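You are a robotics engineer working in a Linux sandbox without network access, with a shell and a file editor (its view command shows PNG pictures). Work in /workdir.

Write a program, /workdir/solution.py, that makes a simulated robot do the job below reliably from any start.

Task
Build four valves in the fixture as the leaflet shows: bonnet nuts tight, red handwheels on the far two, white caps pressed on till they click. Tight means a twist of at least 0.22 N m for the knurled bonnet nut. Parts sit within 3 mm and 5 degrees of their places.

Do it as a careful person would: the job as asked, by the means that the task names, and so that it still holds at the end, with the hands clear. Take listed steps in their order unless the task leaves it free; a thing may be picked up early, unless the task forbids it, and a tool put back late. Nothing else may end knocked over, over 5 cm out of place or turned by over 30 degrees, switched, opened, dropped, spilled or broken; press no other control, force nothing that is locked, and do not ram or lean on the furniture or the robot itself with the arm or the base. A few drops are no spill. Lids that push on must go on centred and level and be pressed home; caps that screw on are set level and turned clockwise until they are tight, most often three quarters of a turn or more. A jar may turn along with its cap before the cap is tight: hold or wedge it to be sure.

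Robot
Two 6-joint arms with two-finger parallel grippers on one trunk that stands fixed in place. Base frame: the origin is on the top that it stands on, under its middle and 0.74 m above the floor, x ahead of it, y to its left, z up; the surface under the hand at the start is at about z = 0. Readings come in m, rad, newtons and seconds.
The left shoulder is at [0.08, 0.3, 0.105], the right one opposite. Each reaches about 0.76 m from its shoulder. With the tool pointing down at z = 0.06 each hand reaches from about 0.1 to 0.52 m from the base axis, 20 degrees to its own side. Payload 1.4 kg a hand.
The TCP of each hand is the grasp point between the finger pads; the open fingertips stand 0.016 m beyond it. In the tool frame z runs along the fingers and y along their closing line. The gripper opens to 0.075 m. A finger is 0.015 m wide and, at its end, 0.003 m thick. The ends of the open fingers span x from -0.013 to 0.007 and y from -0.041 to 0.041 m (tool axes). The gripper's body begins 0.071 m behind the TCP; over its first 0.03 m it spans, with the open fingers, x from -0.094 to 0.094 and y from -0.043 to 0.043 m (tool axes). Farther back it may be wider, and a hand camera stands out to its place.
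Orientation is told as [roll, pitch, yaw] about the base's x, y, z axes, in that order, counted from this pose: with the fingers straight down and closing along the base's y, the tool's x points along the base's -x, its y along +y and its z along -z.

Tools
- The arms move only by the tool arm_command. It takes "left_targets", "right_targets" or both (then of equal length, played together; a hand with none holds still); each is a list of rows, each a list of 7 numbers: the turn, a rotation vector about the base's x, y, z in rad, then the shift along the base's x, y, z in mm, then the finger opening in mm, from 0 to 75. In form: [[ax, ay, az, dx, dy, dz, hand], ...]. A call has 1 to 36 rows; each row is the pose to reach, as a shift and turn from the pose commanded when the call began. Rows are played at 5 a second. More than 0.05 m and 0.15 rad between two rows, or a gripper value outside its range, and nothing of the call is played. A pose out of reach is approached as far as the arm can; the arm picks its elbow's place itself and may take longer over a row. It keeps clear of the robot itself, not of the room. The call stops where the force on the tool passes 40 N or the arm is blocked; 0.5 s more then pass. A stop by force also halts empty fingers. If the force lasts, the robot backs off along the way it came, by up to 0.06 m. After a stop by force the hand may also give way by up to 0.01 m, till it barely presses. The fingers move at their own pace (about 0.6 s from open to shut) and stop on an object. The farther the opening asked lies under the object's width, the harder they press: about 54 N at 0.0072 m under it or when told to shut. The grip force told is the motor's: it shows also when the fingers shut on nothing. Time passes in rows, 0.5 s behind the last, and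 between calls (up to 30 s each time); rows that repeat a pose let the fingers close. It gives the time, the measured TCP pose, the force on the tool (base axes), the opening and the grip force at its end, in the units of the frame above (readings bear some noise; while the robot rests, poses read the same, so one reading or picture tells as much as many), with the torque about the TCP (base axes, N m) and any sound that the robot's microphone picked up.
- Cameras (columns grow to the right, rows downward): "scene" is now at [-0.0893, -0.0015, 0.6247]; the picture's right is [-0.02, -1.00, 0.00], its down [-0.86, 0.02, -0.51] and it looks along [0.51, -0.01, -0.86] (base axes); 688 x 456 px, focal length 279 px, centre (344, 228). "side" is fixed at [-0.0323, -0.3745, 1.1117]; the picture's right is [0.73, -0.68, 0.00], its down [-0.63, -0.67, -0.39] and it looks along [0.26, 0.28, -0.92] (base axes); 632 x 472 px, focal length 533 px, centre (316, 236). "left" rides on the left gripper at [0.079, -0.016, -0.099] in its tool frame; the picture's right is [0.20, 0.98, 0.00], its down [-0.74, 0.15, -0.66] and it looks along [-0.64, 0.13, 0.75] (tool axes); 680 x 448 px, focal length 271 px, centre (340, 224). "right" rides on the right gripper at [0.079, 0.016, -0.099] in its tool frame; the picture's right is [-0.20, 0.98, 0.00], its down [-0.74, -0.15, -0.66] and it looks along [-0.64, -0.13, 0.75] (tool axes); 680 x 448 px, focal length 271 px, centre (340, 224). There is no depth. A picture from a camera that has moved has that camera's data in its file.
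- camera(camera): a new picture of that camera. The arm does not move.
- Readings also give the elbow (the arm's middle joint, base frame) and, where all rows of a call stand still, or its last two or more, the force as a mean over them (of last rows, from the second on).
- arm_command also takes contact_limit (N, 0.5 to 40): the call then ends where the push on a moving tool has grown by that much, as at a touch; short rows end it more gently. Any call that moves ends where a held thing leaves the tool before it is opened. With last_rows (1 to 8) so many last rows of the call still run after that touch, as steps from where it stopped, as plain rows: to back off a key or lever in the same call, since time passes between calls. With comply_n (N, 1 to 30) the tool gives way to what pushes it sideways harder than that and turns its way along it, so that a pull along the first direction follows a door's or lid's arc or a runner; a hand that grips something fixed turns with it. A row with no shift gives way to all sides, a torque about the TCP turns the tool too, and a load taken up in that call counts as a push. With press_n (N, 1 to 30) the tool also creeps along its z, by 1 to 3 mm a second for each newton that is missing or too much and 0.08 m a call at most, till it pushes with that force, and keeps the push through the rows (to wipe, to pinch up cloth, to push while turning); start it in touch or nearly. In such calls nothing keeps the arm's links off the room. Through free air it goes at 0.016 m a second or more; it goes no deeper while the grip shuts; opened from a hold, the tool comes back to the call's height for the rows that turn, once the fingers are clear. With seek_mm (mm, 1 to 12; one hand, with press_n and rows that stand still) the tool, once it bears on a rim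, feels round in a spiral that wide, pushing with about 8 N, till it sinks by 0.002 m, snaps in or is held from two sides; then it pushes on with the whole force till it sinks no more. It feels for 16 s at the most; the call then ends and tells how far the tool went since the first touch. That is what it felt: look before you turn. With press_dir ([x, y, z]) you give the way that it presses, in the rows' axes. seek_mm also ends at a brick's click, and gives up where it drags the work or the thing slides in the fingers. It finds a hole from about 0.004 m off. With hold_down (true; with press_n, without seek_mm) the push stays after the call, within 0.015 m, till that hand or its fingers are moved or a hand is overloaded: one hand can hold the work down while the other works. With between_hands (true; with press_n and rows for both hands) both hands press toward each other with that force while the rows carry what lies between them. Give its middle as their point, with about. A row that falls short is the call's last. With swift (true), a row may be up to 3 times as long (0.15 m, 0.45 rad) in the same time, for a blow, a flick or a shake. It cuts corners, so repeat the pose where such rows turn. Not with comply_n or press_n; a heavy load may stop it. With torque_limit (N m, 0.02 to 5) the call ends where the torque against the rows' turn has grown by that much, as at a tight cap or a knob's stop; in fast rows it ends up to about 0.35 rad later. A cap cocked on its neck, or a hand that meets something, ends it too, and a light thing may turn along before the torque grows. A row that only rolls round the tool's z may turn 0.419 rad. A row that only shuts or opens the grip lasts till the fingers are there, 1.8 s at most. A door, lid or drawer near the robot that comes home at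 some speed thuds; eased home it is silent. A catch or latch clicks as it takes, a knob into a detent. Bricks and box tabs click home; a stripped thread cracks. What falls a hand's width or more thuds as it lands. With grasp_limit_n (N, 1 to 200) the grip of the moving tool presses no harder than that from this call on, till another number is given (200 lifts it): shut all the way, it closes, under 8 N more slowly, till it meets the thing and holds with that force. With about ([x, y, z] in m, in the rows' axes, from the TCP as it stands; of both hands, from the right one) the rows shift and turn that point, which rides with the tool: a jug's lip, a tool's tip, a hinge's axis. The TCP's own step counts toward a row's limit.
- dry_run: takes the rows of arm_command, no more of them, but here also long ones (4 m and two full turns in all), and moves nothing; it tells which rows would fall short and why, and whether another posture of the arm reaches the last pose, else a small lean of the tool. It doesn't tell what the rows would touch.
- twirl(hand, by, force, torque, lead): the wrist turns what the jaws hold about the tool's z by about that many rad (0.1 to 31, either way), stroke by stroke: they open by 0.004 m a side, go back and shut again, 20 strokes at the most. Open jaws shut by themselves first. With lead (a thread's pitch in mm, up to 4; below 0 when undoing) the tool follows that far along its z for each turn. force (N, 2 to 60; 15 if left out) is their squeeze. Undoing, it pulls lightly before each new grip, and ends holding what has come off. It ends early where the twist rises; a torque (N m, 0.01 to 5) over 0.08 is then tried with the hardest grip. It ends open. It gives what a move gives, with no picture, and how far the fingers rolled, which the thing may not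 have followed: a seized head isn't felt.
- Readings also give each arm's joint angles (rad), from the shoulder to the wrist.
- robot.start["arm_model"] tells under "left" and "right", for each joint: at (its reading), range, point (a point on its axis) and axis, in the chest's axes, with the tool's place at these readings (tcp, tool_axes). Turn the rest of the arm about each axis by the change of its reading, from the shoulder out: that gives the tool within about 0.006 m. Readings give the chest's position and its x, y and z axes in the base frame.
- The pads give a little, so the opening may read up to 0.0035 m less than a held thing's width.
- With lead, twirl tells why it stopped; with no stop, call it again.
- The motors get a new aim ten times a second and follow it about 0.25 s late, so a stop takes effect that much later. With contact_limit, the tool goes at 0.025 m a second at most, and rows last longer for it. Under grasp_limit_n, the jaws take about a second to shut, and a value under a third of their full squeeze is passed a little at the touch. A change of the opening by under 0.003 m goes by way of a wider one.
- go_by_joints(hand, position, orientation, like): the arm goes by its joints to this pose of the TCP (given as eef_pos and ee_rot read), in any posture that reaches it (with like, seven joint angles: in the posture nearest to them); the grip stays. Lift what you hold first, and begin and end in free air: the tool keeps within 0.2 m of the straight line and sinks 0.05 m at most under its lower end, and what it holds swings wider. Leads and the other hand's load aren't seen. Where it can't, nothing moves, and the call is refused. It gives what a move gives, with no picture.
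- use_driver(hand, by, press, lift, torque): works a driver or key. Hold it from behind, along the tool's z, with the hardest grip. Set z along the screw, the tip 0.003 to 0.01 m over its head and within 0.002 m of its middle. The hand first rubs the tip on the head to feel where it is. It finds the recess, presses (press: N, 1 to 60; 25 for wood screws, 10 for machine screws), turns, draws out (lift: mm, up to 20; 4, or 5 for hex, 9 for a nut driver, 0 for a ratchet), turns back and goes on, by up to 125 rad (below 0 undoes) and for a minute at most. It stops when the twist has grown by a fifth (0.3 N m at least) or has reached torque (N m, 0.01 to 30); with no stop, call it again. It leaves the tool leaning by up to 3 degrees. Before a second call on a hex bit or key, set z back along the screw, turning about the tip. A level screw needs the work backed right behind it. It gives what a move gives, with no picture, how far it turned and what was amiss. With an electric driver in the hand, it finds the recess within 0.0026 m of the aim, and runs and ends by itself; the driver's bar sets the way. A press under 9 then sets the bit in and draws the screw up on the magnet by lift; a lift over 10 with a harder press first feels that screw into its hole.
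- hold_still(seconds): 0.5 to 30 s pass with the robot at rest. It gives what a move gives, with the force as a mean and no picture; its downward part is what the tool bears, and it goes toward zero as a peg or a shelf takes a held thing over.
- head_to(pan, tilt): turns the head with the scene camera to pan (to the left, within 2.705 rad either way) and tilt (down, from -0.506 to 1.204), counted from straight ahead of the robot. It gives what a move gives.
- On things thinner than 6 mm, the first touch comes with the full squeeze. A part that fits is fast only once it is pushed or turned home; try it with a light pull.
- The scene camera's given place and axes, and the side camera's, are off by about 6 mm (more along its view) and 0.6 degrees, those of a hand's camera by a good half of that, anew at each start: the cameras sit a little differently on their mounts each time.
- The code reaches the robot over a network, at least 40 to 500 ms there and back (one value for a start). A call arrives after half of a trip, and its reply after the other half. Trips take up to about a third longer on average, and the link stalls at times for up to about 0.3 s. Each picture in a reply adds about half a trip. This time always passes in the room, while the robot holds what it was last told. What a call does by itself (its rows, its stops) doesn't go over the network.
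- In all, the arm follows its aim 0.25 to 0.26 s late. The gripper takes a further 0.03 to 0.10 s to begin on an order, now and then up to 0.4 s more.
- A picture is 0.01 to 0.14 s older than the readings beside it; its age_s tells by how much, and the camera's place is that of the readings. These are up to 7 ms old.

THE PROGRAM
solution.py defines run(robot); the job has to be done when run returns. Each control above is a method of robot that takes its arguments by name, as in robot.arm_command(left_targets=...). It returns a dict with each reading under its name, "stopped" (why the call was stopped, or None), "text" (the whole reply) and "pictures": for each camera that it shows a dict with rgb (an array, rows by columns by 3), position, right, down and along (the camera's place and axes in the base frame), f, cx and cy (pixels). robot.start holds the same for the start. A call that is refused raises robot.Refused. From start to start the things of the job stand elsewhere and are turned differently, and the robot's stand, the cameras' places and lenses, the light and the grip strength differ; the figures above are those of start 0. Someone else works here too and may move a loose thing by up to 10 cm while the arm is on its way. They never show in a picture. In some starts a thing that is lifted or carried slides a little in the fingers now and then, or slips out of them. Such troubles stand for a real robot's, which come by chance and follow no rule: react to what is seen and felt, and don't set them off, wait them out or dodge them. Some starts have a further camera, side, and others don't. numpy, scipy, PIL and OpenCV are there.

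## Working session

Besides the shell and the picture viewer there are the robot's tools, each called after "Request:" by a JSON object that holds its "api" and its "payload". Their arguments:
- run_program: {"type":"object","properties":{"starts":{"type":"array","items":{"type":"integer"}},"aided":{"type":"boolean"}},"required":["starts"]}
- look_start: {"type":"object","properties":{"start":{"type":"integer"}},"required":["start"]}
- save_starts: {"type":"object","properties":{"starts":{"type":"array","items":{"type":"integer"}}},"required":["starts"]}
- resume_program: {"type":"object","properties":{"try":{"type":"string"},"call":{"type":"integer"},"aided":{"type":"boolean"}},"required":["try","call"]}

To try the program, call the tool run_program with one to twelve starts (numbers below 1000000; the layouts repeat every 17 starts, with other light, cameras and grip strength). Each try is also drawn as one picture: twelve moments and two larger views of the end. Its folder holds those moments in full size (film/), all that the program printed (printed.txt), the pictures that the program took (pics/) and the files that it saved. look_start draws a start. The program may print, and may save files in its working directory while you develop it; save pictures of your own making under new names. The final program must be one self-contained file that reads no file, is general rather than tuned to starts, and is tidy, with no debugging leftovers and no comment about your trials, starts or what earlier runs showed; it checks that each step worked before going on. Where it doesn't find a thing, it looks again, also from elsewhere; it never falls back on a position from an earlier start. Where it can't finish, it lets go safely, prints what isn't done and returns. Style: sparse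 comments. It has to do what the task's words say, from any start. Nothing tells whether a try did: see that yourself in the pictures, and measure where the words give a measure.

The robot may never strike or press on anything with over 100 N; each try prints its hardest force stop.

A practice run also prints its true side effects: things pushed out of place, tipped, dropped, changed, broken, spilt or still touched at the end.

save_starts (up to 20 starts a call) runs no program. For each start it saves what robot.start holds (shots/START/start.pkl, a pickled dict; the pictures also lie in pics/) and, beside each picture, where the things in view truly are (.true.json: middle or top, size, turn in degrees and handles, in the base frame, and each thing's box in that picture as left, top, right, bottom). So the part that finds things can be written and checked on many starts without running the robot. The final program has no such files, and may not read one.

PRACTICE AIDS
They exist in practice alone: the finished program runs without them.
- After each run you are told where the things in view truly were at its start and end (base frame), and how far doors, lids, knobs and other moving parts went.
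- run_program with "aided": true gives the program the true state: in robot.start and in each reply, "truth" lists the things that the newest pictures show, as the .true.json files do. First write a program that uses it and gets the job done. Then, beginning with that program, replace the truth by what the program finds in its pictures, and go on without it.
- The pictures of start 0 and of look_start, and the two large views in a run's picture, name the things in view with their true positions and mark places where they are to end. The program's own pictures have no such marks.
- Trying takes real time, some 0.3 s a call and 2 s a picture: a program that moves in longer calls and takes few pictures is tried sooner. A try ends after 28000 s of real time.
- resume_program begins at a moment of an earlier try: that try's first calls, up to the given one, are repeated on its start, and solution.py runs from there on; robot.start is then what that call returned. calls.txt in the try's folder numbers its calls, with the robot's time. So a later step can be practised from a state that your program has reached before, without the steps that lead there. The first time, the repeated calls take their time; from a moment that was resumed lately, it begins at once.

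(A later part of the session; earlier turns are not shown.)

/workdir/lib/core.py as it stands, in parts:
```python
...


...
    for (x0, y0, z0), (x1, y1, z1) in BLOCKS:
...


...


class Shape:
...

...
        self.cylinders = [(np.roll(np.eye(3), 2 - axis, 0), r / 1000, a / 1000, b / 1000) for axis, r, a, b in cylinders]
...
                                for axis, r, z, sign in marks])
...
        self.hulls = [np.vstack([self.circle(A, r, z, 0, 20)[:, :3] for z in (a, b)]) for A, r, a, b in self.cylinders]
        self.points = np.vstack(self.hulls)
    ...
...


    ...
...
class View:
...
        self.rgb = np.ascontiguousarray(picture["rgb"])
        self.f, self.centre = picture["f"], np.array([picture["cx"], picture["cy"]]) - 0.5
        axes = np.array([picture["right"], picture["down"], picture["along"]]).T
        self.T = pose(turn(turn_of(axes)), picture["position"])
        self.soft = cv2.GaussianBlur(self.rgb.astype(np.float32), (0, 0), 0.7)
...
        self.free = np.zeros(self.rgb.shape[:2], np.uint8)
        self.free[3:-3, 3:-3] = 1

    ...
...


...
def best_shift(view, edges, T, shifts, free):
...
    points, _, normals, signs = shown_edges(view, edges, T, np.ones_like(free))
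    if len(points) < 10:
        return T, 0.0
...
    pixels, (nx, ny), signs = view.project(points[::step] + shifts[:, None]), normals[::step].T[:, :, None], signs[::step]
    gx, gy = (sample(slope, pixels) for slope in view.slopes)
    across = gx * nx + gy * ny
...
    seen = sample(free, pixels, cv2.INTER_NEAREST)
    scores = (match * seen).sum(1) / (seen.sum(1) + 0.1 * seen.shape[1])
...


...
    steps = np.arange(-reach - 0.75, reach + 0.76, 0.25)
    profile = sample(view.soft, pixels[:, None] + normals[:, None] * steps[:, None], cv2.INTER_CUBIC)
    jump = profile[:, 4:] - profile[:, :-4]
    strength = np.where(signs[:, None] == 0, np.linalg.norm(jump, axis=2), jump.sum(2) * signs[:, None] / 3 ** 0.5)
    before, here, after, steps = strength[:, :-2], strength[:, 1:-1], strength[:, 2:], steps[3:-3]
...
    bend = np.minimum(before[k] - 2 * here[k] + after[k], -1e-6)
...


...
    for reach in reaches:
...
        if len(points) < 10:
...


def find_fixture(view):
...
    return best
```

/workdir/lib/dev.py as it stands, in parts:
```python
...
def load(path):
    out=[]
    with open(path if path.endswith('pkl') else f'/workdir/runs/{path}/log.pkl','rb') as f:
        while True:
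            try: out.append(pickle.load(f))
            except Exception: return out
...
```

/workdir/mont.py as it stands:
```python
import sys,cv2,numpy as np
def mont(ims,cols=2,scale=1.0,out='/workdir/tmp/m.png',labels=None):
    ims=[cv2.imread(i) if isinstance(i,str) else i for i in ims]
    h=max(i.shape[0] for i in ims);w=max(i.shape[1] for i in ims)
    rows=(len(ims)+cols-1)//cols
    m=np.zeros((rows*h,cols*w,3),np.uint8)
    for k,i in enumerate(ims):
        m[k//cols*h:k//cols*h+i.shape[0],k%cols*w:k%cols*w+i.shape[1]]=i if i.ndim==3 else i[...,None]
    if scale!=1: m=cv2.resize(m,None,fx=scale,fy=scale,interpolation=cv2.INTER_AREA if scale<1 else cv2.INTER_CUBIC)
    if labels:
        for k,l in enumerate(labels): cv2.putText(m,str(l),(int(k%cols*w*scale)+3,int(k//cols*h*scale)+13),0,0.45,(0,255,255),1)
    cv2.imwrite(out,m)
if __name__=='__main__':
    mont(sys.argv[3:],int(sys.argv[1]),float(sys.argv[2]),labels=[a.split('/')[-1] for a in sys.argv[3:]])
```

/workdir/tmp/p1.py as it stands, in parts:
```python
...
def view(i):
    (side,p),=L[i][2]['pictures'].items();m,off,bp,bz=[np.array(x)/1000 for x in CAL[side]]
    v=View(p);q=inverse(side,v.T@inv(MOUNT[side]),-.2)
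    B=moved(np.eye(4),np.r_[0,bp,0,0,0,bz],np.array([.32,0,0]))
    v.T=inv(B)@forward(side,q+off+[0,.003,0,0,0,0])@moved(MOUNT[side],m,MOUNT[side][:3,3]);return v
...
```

View /workdir/tmp/m.png

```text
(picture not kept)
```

```bash
cd /workdir; mkdir -p src; cat > src/a_kin.py <<'EOF'
"""Builds four three-way valves in the fixture: bodies, spindles, bonnet nuts, handwheels, caps."""
import itertools

import cv2
import numpy as np
from scipy.optimize import least_squares
from scipy.spatial.transform import Rotation

cv2.setNumThreads(1)

# ---------------------------------------------------------------- geometry and kinematics

UP = np.array([0.0, 0.0, 1.0])
DOWN = np.diag([-1.0, 1.0, -1.0])
BASES = {"left": np.array([0.06, 0.3, 0.105]), "right": np.array([0.06, -0.3, 0.105])}
LINKS = np.array([[0.02, 0, 0], [0, 0, 0.264], [0.245, 0, 0.06], [0, 0, -0.074], [0, 0, 0], [-0.044, 0, -0.1663]])
AXES = np.eye(3)[[2, 1, 1, 1, 0, 2]]
LOW = np.array([-2.58, -1.536, -1.536, -3.107, -1.536, -2.059])
HIGH = np.array([2.58, 2.059, 1.483, -0.035, 1.536, 2.059])


def unit(v):
    return v / np.maximum(np.linalg.norm(v, axis=-1, keepdims=True), 1e-12)


def turn(vector):
    return Rotation.from_rotvec(vector).as_matrix()


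def turn_of(matrix):
    return Rotation.from_matrix(matrix).as_rotvec()


def rot_z(angle):
    c, s = np.cos(angle), np.sin(angle)
    return np.array([[c, -s, 0], [s, c, 0], [0, 0, 1.0]])


def rot_y(angle):
    c, s = np.cos(angle), np.sin(angle)
    return np.array([[c, 0, s], [0, 1.0, 0], [-s, 0, c]])


def pose(R=np.eye(3), p=(0, 0, 0)):
    T = np.eye(4)
    T[:3, :3], T[:3, 3] = R, p
    return T


def inv(T):
    return pose(T[:3, :3].T, -T[:3, :3].T @ T[:3, 3])


def apply(T, points):
    return np.asarray(points) @ T[:3, :3].T + T[:3, 3]


def lifted(T, height):
    return pose(p=UP * height) @ T


def moved(T, twist, pivot):
    R = turn(twist[:3])
    return pose(R, pivot - R @ pivot + twist[3:]) @ T


def tilt_of(T):
    return np.arccos(np.clip(T[2, 2], -1, 1))


def gap(a, b):
    return np.linalg.norm(np.asarray(a)[..., :2] - np.asarray(b)[..., :2], axis=-1)


def between(A, B, count):
    change, shift = turn_of(B[:3, :3] @ A[:3, :3].T), B[:3, 3] - A[:3, 3]
    return [pose(turn(change * t) @ A[:3, :3], A[:3, 3] + shift * t) for t in np.arange(1, count + 1) / count]


def chain(side, postures):
    """Tool poses and joint places for rows of joint angles."""
    R, points = np.eye(3), [np.tile(BASES[side], (len(postures), 1))]
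    for angles, axis, link in zip(np.transpose(postures), AXES, LINKS):
        R = R @ turn(angles[:, None] * axis)
        points.append(points[-1] + R @ link)
    T = np.tile(np.eye(4), (len(postures), 1, 1))
    T[:, :3, :3], T[:, :3, 3] = R @ DOWN, points[-1]
    return T, np.stack(points, 1)


def inverse(side, T):
    """Joint angles, elbow up, for one or many tool poses; NaN beyond the arm's length."""
    R = T[..., :3, :3] @ DOWN
    w = T[..., :3, 3] - R @ LINKS[5] - BASES[side]
    q1 = np.arctan2(w[..., 1], w[..., 0])
    c, s = np.cos(q1)[..., None], np.sin(q1)[..., None]
    outward, sideways = c * R[..., 0, :] + s * R[..., 1, :], c * R[..., 1, :] - s * R[..., 0, :]
    pitch = np.arctan2(outward[..., 2], R[..., 2, 2])
    x = np.hypot(w[..., 0], w[..., 1]) - 0.02 + 0.074 * np.sin(pitch)
    z = w[..., 2] + 0.074 * np.cos(pitch)
    upper, fore, span = 0.264, np.hypot(0.245, 0.06), np.hypot(x, z)
    span = np.where((span > 0.08) & (span < upper + fore), span, np.nan)
    q2 = np.arctan2(x, z) - np.arccos((upper ** 2 + span ** 2 - fore ** 2) / (2 * upper * span))
    q3 = np.arctan2(x - upper * np.sin(q2), z - upper * np.cos(q2)) - np.arctan2(0.245, 0.06) - q2
    return np.stack([q1, q2, q3, pitch - q2 - q3, -np.arcsin(np.clip(sideways[..., 2], -1, 1)),
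                     np.arctan2(sideways[..., 0], sideways[..., 1])], -1)


def slack(q):
    """How far a posture keeps from the joints' ends and from the stretched elbow (rad)."""
    ends = np.minimum(q - LOW, HIGH - q).min(-1)
    return np.nan_to_num(np.minimum(ends, (q[..., 2] + 1.15) / 4), nan=-1.0)
EOF
cat > src/b_vis.py <<'EOF'


# ---------------------------------------------------------------- models of the fixture, the parts and the hand

PLATE_TOP = 0.0142
NESTS = np.array([[0.048, 0.055], [0.048, -0.055], [-0.048, 0.055], [-0.048, -0.055]])
PLATE = np.array([[-0.1029, -0.1041, 0], [0.0794, 0.1041, PLATE_TOP]])
LUGS = np.array([[-0.026, -0.126, 0], [0.003, 0.126, 0.008]])
BLOCKS = np.array([[[x + cx - dx, y + s * cy - dy, PLATE_TOP], [x + cx + dx, y + s * cy + dy, PLATE_TOP + 0.011]]
                   for x, y in NESTS for s in (-1, 1)
                   for cx, cy, dx, dy in ((-0.02115, 0.02165, 0.00887, 0.00936), (0.0158, 0.0235, 0.0035, 0.0085))])
FINGER = np.array([[-24.8, 0, -8.1], [-5.8, 0, 15.3], [4.9, 0.1, 15.6], [5.8, 2.6, 15.7], [6.5, 7.2, -12.6],
                   [7.9, 23.3, -54.8]]) / 1000


def corners(box):
    return np.array(list(itertools.product(*np.transpose(box))))


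def points_along(a, b, count, sign):
    """Edge rows: point, tangent, and +1 or -1 if the left side is brighter or darker (0: unknown)."""
    a, b = np.asarray(a), np.asarray(b)
    return np.c_[np.linspace(a, b, count + 2)[1:-1], np.tile([*unit(b - a), sign], (count, 1))]


def all_block_edges():
    """Edge rows, each with a face that must look at the eye and one that must look away."""
    rows, normals = [], np.array([[0, 1, 0], [-1, 0, 0], [0, -1, 0], [1, 0, 0], [0, 1, 0]])
    for (x0, y0, z0), (x1, y1, z1) in BLOCKS:
        ring = [(x1, y1), (x0, y1), (x0, y0), (x1, y0), (x1, y1)]
        for a, b, face, following in zip(ring, ring[1:], normals, normals[1:]):
            count = 5 if gap(a, b) > 0.012 else 2
            for start, end, n, front, back in (((*a, z1), (*b, z1), count, UP, -UP), ((*a, z0), (*b, z0), count, face, -UP),
                                               ((*b, z0), (*b, z1), 2, face, following), ((*b, z1), (*b, z0), 2, following, face)):
                rows.append(np.c_[points_along(start, end, n, 1), np.tile([*front, *back], (n, 1))])
    return np.vstack(rows)


BLOCK_EDGES = all_block_edges()


def block_edges(eye):
    toward = eye - BLOCK_EDGES[:, :3]
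    return BLOCK_EDGES[((toward * BLOCK_EDGES[:, 7:10]).sum(1) > 0) & ((toward * BLOCK_EDGES[:, 10:]).sum(1) < 0)]


def open_finger_edges(width):
    outlines = [((FINGER + [0, width / 2, 0]) * [1, s, 1], s) for s in (1, -1)]
    return np.vstack([points_along(a, b, count, s) for outline, s in outlines
                      for a, b, count in zip(outline, outline[1:], (14, 5, 2, 10, 12))])


def hand_hulls(width):
    tip = np.vstack([FINGER[:5], [[0.0065, 0, -0.0126], [-0.028, 0.007, -0.0126], [-0.0058, 0.0026, 0.0153]]])
    root = np.vstack([corners([[-0.028, 0, -0.0126], [0.0065, 0.0072, -0.0126]]),
                      corners([[-0.07, 0, -0.075], [0.008, 0.027, -0.06]])])
    rail = corners([[-0.094, -0.05 - width / 4, -0.15], [0.01, 0.05 + width / 4, -0.06]])
    return [(hull + [0, width / 2, 0]) * [1, s, 1] for hull in (tip, root) for s in (1, -1)] + [rail]


def hand_balls(width):
    """Balls (x, y, z, radius) in the tool frame that fill the fingers, the gripper and its camera."""
    finger = [(x, y, z, y) for y, z, xs in ((1.6, 14.2, (-6, -1, 4.5)), (2.4, 6, (-12, -4, 4)), (3.2, -4, (-20, -8, 3)),
                                            (4.5, -16, (-28, -13, 2)), (7.5, -30, (-36, -18, 0)),
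                                            (11, -47, (-46, -25, -3)), (14, -66, (-60, -33, -6))) for x in xs]
    finger = np.array(finger) / 1000 + [0, width / 2, 0, 0]
    body = [(x, y, -88, 17) for x in (-77, -44, -10) for y in (-32, 0, 32)]
    body += [(-44, 0, z, 42) for z in (-125, -166)] + [(35, 0, -125, 22), (86, -16, -108, 27), (86, 16, -108, 27)]
    return np.vstack([finger, finger * [1, -1, 1, 1], np.array(body) / 1000])


class Shape:
    """A part, in mm: cylinders (axis, radius, from, to), circular marks (axis, radius, height, contrast sign),
    and the height and diameter at which it is gripped."""

    def __init__(self, cylinders, marks, grip, width):
        self.cylinders = [(np.roll(np.eye(3), 2 - axis, 0), r / 1000, a / 1000, b / 1000) for axis, r, a, b in cylinders]
        self.marks = np.vstack([self.circle(np.roll(np.eye(3), 2 - axis, 0), r / 1000, z / 1000, sign, 16 + 4 * int(r / 2))
                                for axis, r, z, sign in marks])
        self.grip, self.width = grip / 1000, width / 1000
        self.hulls = [np.vstack([self.circle(A, r, z, 0, 20)[:, :3] for z in (a, b)]) for A, r, a, b in self.cylinders]
        self.points = np.vstack(self.hulls)
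        self.foot, self.top = self.points[:, 2].min(), self.points[:, 2].max()
        self.middle, self.radius = UP * (self.foot + self.top) / 2, gap(self.points, (0, 0)).max()

    @staticmethod
    def circle(A, radius, z, sign, count):
        angles = np.arange(count) * 2 * np.pi / count
        c, s = np.cos(angles), np.sin(angles)
        return np.c_[np.c_[radius * c, radius * s, z + 0 * c] @ A, np.c_[-s, c, 0 * c] @ A, sign + 0 * c]

    def hides(self, points, eye):
        hidden = np.zeros(len(points), bool)
        for A, radius, z0, z1 in self.cylinders:
            p, d = points @ A.T, unit(eye - points) @ A.T + 1e-9
            a, b = (d[:, :2] ** 2).sum(1), (p[:, :2] * d[:, :2]).sum(1)
            half = np.sqrt(np.maximum(b ** 2 - a * ((p[:, :2] ** 2).sum(1) - (radius - 1e-4) ** 2), 0))
            ends = np.sort((np.array([z0 + 1e-4, z1 - 1e-4]) - p[:, 2:]) / d[:, 2:], 1)
            enter, leave = np.maximum((-b - half) / a, ends[:, 0]), np.minimum((-b + half) / a, ends[:, 1])
            hidden |= leave > np.maximum(enter, 0)
        return hidden

    def edges(self, eye):
        rows = [self.marks]
        for A, radius, z0, z1 in self.cylinders:
            x, y, _ = A @ eye
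            if np.hypot(x, y) > 2 * radius and z1 - z0 > 0.0135:
                for s in (1, -1):
                    angle = np.arctan2(y, x) + s * np.arccos(radius / np.hypot(x, y))
                    side = radius * (np.cos(angle) * A[0] + np.sin(angle) * A[1])
                    rows.append(points_along(side + z0 * A[2], side + z1 * A[2], int((z1 - z0) / 0.0018), 0))
        rows = np.vstack(rows)
        return rows[~self.hides(rows[:, :3], eye)]

    def distance(self, points):
        nearest = np.inf
        for A, radius, z0, z1 in self.cylinders:
            p = points @ A.T
            out, over = np.hypot(p[..., 0], p[..., 1]) - radius, np.maximum(z0 - p[..., 2], p[..., 2] - z1)
            nearest = np.minimum(nearest, np.hypot(np.maximum(out, 0), np.maximum(over, 0)) + np.minimum(np.maximum(out, over), 0))
        return nearest

    def resting(self, R, place, level=0.0):
        """The pose with this orientation whose middle is over the place and that touches the level."""
        return pose(R, [*(place[:2] - (R @ self.middle)[:2]), level - (self.points @ R[2]).min()])


WHEEL = Shape([(2, 22, 0, 13.1), (2, 9.3, 13.1, 13.9)], [(2, 17.2, 13.1, -1), (2, 9.3, 13.9, 1), (2, 4.4, 13.9, -1)], 8, 45)
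SHAPES = {
    "body": Shape([(1, 10.7, -24, 24), (1, 11.6, -38, -24), (1, 11.6, 24, 38), (0, 10.7, -22, 0), (0, 11.6, -36, -22),
                   (2, 13.9, 0, 37), (2, 12.8, 37, 39.2)],
                  [(1, 6.9, -38, 0), (1, 6.9, 38, 0), (0, 6.9, -36, 0), (2, 11.1, 39.2, 0), (2, 12.8, 39.2, 0)], 32, 28),
    "spindle": Shape([(2, 9.1, 0, 21.5), (2, 13.1, 21.5, 23.6), (2, 6.3, 23.6, 40), (2, 3.9, 40, 61.6), (2, 2.7, 61.6, 64)],
                     [(2, 13.1, 23.6, 0), (2, 6.0, 40, 0), (2, 3.9, 61.6, 0), (2, 2.7, 64, 0)], 50, 8),
    "nut": Shape([(2, 17.9, 0, 15.3), (2, 10.8, 15.3, 18)], [(2, 17.9, 15.3, 0), (2, 10.2, 18, 0), (2, 7.1, 18, 0)], 8.5, 36.5),
    "red wheel": WHEEL,
    "blue wheel": WHEEL,
    "cap": Shape([(2, 8.4, 0, 14.5)], [(2, 8.4, 14.5, 1), (2, 8.4, 0.5, 0)], 8.5, 17),
}

# ---------------------------------------------------------------- pictures


def sample(image, pixels, how=cv2.INTER_LINEAR):
    pixels = np.clip(pixels, -9999, 9999).astype(np.float32)
    if pixels.ndim == 2:
        return sample(image, pixels[None], how)[0]
    return cv2.remap(image, pixels[..., 0], pixels[..., 1], how)


def disc(radius):
    return cv2.getStructuringElement(cv2.MORPH_ELLIPSE, (2 * radius + 1,) * 2)


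def grid(reach, step, axes=np.eye(3)[:2]):
    ticks = np.arange(-round(reach / step), round(reach / step) + 1) * step
    return np.array(list(itertools.product(ticks, repeat=len(axes)))) @ axes


class View:
    def __init__(self, picture):
        self.rgb = np.ascontiguousarray(picture["rgb"])
        self.f, self.centre = picture["f"], np.array([picture["cx"], picture["cy"]]) - 0.5
        axes = np.array([picture["right"], picture["down"], picture["along"]]).T
        self.T = pose(turn(turn_of(axes)), picture["position"])
        self.soft = cv2.GaussianBlur(self.rgb.astype(np.float32), (0, 0), 0.7)
        light = np.log(cv2.GaussianBlur(self.soft, (0, 0), 1.0) + 20)
        self.slopes = [cv2.Sobel(light, -1, 1, 0) / 8, cv2.Sobel(light, -1, 0, 1) / 8]
        self.free = np.zeros(self.rgb.shape[:2], np.uint8)
        self.free[3:-3, 3:-3] = 1

    def project(self, points):
        local = (points - self.T[:3, 3]) @ self.T[:3, :3]
        return local[..., :2] / np.maximum(local[..., 2:], 0.004) * self.f + self.centre

    def on_level(self, pixels, z):
        flat = (np.asarray(pixels, float) - self.centre) / self.f
        rays = np.concatenate([flat, np.ones_like(flat[..., :1])], -1) @ self.T[:3, :3].T
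        return self.T[:3, 3] + rays * (z - self.T[2, 3]) / np.minimum(rays[..., 2:], -0.01)

    def cover(self, hulls, grow=0):
        mask = np.zeros_like(self.free)
        for hull in hulls:
            if ((hull - self.T[:3, 3]) @ self.T[:3, 2]).max() > 0.004:
                outline = cv2.convexHull((np.clip(self.project(hull), -9999, 9999) * 16).astype(np.int32))
                cv2.fillConvexPoly(mask, outline, 1, shift=4)
        return cv2.dilate(mask, disc(grow)) if grow else mask

    def without(self, hulls, grow=3):
        return self.free & (1 - self.cover(hulls, grow))

    def colours(self):
        """Masks by hue, measured against the green mat so that a colour cast cancels."""
        light = np.log(cv2.GaussianBlur(self.soft, (0, 0), 0.6) + 8)
        red, blue = light[..., 0] - light[..., 1], light[..., 2] - light[..., 1]
        green = (red < -0.1) & (blue < 0) & (red + blue < -0.28) & (red + blue > -0.55)
        mat = [np.median(c[green][::7]) for c in (red, blue, light[..., 1])] if green.sum() > 3000 else (-0.24, -0.14, 4.8)
        red, blue, bright = red - mat[0], blue - mat[1], light.min(2) - mat[2]
        masks = {"red": (red > 0.65) & (blue > -0.2), "blue": (blue > 0.38) & (red < 0.02)}
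        masks["brass"] = (red - blue > 0.3) & (blue < -0.07) & (red > 0.07) & ~masks["red"]
        coloured = cv2.dilate((masks["red"] | masks["blue"] | masks["brass"]).astype(np.uint8), disc(2)) > 0
        masks["mat"] = (red + 0.4 * blue < 0.11) & (np.abs(blue) < 0.15) & (bright > -1.3)
        masks["slate"] = (blue - 0.4 * red > 0.13) & (red > 0) & ~coloured & ~masks["mat"]
        masks["grey"] = ~(masks["mat"] | masks["slate"] | coloured)
        masks["white"] = masks["grey"] & (bright > 0.1)
        return {name: mask.astype(np.uint8) for name, mask in masks.items()}


def shown_edges(view, edges, T, free):
    rows = edges(apply(inv(T), view.T[:3, 3]))
    points = apply(T, rows[:, :3])
    pixels = view.project(points)
    along = unit(view.project(points + rows[:, 3:6] @ T[:3, :3].T * 1e-5) - pixels)
    keep = sample(free, pixels, cv2.INTER_NEAREST) > 0
    return points[keep], pixels[keep], (along[:, ::-1] * [1, -1])[keep], rows[keep, 6]


def best_shift(view, edges, T, shifts, free):
    """The model's pose under the shift that lays most of its edges on edges of the picture, and that share."""
    points, _, normals, signs = shown_edges(view, edges, T, np.ones_like(free))
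    if len(points) < 10:
        return T, 0.0
    step = 1 + len(points) // 200
    pixels, (nx, ny), signs = view.project(points[::step] + shifts[:, None]), normals[::step].T[:, :, None], signs[::step]
    gx, gy = (sample(slope, pixels) for slope in view.slopes)
    across = gx * nx + gy * ny
    strength = np.where(signs == 0, (across ** 2).sum(2), np.maximum(across.sum(2) * signs, 0) ** 2 / 3)
    match = (strength / ((gx ** 2 + gy ** 2).sum(2) + 0.04 ** 2)) ** 2
    seen = sample(free, pixels, cv2.INTER_NEAREST)
    scores = (match * seen).sum(1) / (seen.sum(1) + 0.1 * seen.shape[1])
    return pose(p=shifts[scores.argmax()]) @ T, scores.max()


def nearest_edges(view, pixels, normals, signs, reach):
    """Offset along each normal to the likeliest edge of the picture, and that edge's contrast."""
    steps = np.arange(-reach - 0.75, reach + 0.76, 0.25)
    profile = sample(view.soft, pixels[:, None] + normals[:, None] * steps[:, None], cv2.INTER_CUBIC)
    jump = profile[:, 4:] - profile[:, :-4]
    strength = np.where(signs[:, None] == 0, np.linalg.norm(jump, axis=2), jump.sum(2) * signs[:, None] / 3 ** 0.5)
    before, here, after, steps = strength[:, :-2], strength[:, 1:-1], strength[:, 2:], steps[3:-3]
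    peaks = np.where((here >= before) & (here > after) & (here > 4), here, 0)
    k = (np.arange(len(pixels)), (np.sqrt(peaks) * np.exp(-0.5 * (steps / reach) ** 2)).argmax(1))
    bend = np.minimum(before[k] - 2 * here[k] + after[k], -1e-6)
    return steps[k[1]] + 0.25 * np.clip(0.5 * (before[k] - after[k]) / bend, -1, 1), peaks[k]


def fit_edges(view, edges, expected, spread, free, start=None, pivot=None, reaches=(4, 3, 2, 1.5, 1.5)):
    """The pose near the expected one (spread: turn and shift about the pivot) that lays a model's edges on the
    picture's, with the share and the number of edge points that fit."""
    pivot = expected[:3, 3] if pivot is None else pivot
    change = np.eye(4) if start is None else start @ inv(expected)
    twist, prior = np.r_[turn_of(change[:3, :3]), apply(change, pivot) - pivot], np.diag(1 / np.square(spread))
    for reach in reaches:
        points, pixels, normals, signs = shown_edges(view, edges, moved(expected, twist, pivot), free)
        if len(points) < 10:
            return expected, 0.0, 0
        offsets, contrast = nearest_edges(view, pixels, normals, signs, reach)
        slope = ((view.project(points + np.eye(3)[:, None] * 1e-5) - pixels) * normals).sum(2).T / 1e-5
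        J, step = np.c_[np.cross(points - pivot - twist[3:], slope), slope], np.zeros(6)
        for scale in np.geomspace(reach, max(0.45, reach / 4), 5):
            weights = 2 * contrast ** 2 / (contrast ** 2 + 12.0 ** 2) / (1 + ((offsets - J @ step) / scale) ** 2) ** 2
            step = np.linalg.solve(J.T @ (J * weights[:, None]) + prior, J.T @ (weights * offsets) - prior @ twist)
        twist = np.r_[turn_of(turn(step[:3]) @ turn(twist[:3])), twist[3:] + step[3:]]
    good = (np.abs(offsets - J @ step) < 0.7) & (contrast > 5)
    return moved(expected, twist, pivot), good.mean(), good.sum()


def find_fixture(view):
    """The fixture's pose from the pattern of its white blocks in a picture of the whole bench, and how well it matches."""
    cell = 0.003
    xs, ys = np.arange(0, 0.7, cell), np.arange(-0.7, 0.7, cell)
    pixels = view.project(np.stack([*np.meshgrid(xs, ys, indexing="ij"), np.full((len(xs), len(ys)), 0.022)], -1))
    plan = np.log(sample(view.soft.min(2), pixels) + 15)
    plan += np.random.default_rng(0).normal(0, 0.02, plan.shape).astype(np.float32) - cv2.GaussianBlur(plan, (0, 0), 5)
    patch, best = grid(36 * cell, cell, np.eye(2)).reshape(73, 73, 1, 2), (None, -1.0)
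    for yaw in np.radians(np.arange(-90, 91, 3.0)):
        local = patch @ rot_z(yaw)[:2, :2]
        pattern = ((local > BLOCKS[:, 0, :2] - 0.001) & (local < BLOCKS[:, 1, :2] + 0.001)).all(3).any(2).astype(np.float32)
        pattern = cv2.GaussianBlur(pattern, (0, 0), 0.7) - cv2.GaussianBlur(pattern, (0, 0), 5)
        _, score, _, (j, i) = cv2.minMaxLoc(cv2.matchTemplate(plan, pattern, cv2.TM_CCOEFF_NORMED))
        if score > best[1]:
            best = pose(rot_z(yaw), [xs[i + 36], ys[j + 36], 0]), score
    return best
EOF
cat > build.py <<'EOF'
import glob,sys
src=''.join(open(f).read() for f in sorted(glob.glob('/workdir/src/*.py')))
open('/workdir/lib/core.py','w').write(src)
EOF
python3 build.py; cat > tmp/l1.py <<'EOF'
import sys; sys.path.insert(0,'/workdir/lib'); sys.path.insert(0,'/workdir')
from dev import load,pickle
from core import *
from mont import mont
ims=[]
for s in range(17):
    D=pickle.load(open(f'shots/{s}/start.pkl','rb'));v=View(D['pictures']['scene'])
    F,sc=find_fixture(v)
    if s in (3,10):
        xs,ys=np.arange(.8,-.2,-.0016),np.arange(.6,-.6,-.0016)
        im=sample(v.rgb,v.project(np.stack([*np.meshgrid(xs,ys,indexing='ij'),np.zeros((len(xs),len(ys)))],-1)))[...,::-1].copy()
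        for x in np.arange(-.1,.8,.1):
            for y in np.arange(-.5,.6,.1): cv2.circle(im,(int((.6-y)/.0016),int((.8-x)/.0016)),2 if abs(x*y)<1e-6 else 1,(0,255,255),-1)
        ims.append(im)
    if s==3:
        a,b=v.on_level([[283.5,163],[423,164]],0);print(a,b)
        for px,e in (((276,47),a),((436,49),b)):
            p=v.on_level(px,0);d=p-v.T[:3,3];n=unit(b-a);print(v.T[:3,3]+d*((e-v.T[:3,3])@n)/(d@n))
mont(ims,2,.9)
EOF
python3 tmp/l1.py
```

```text
[0.5714 0.2536 0.    ] [ 0.607  -0.1724  0.    ]
[0.7473 0.2684 0.2539]
[ 0.7663 -0.1591  0.2582]
```

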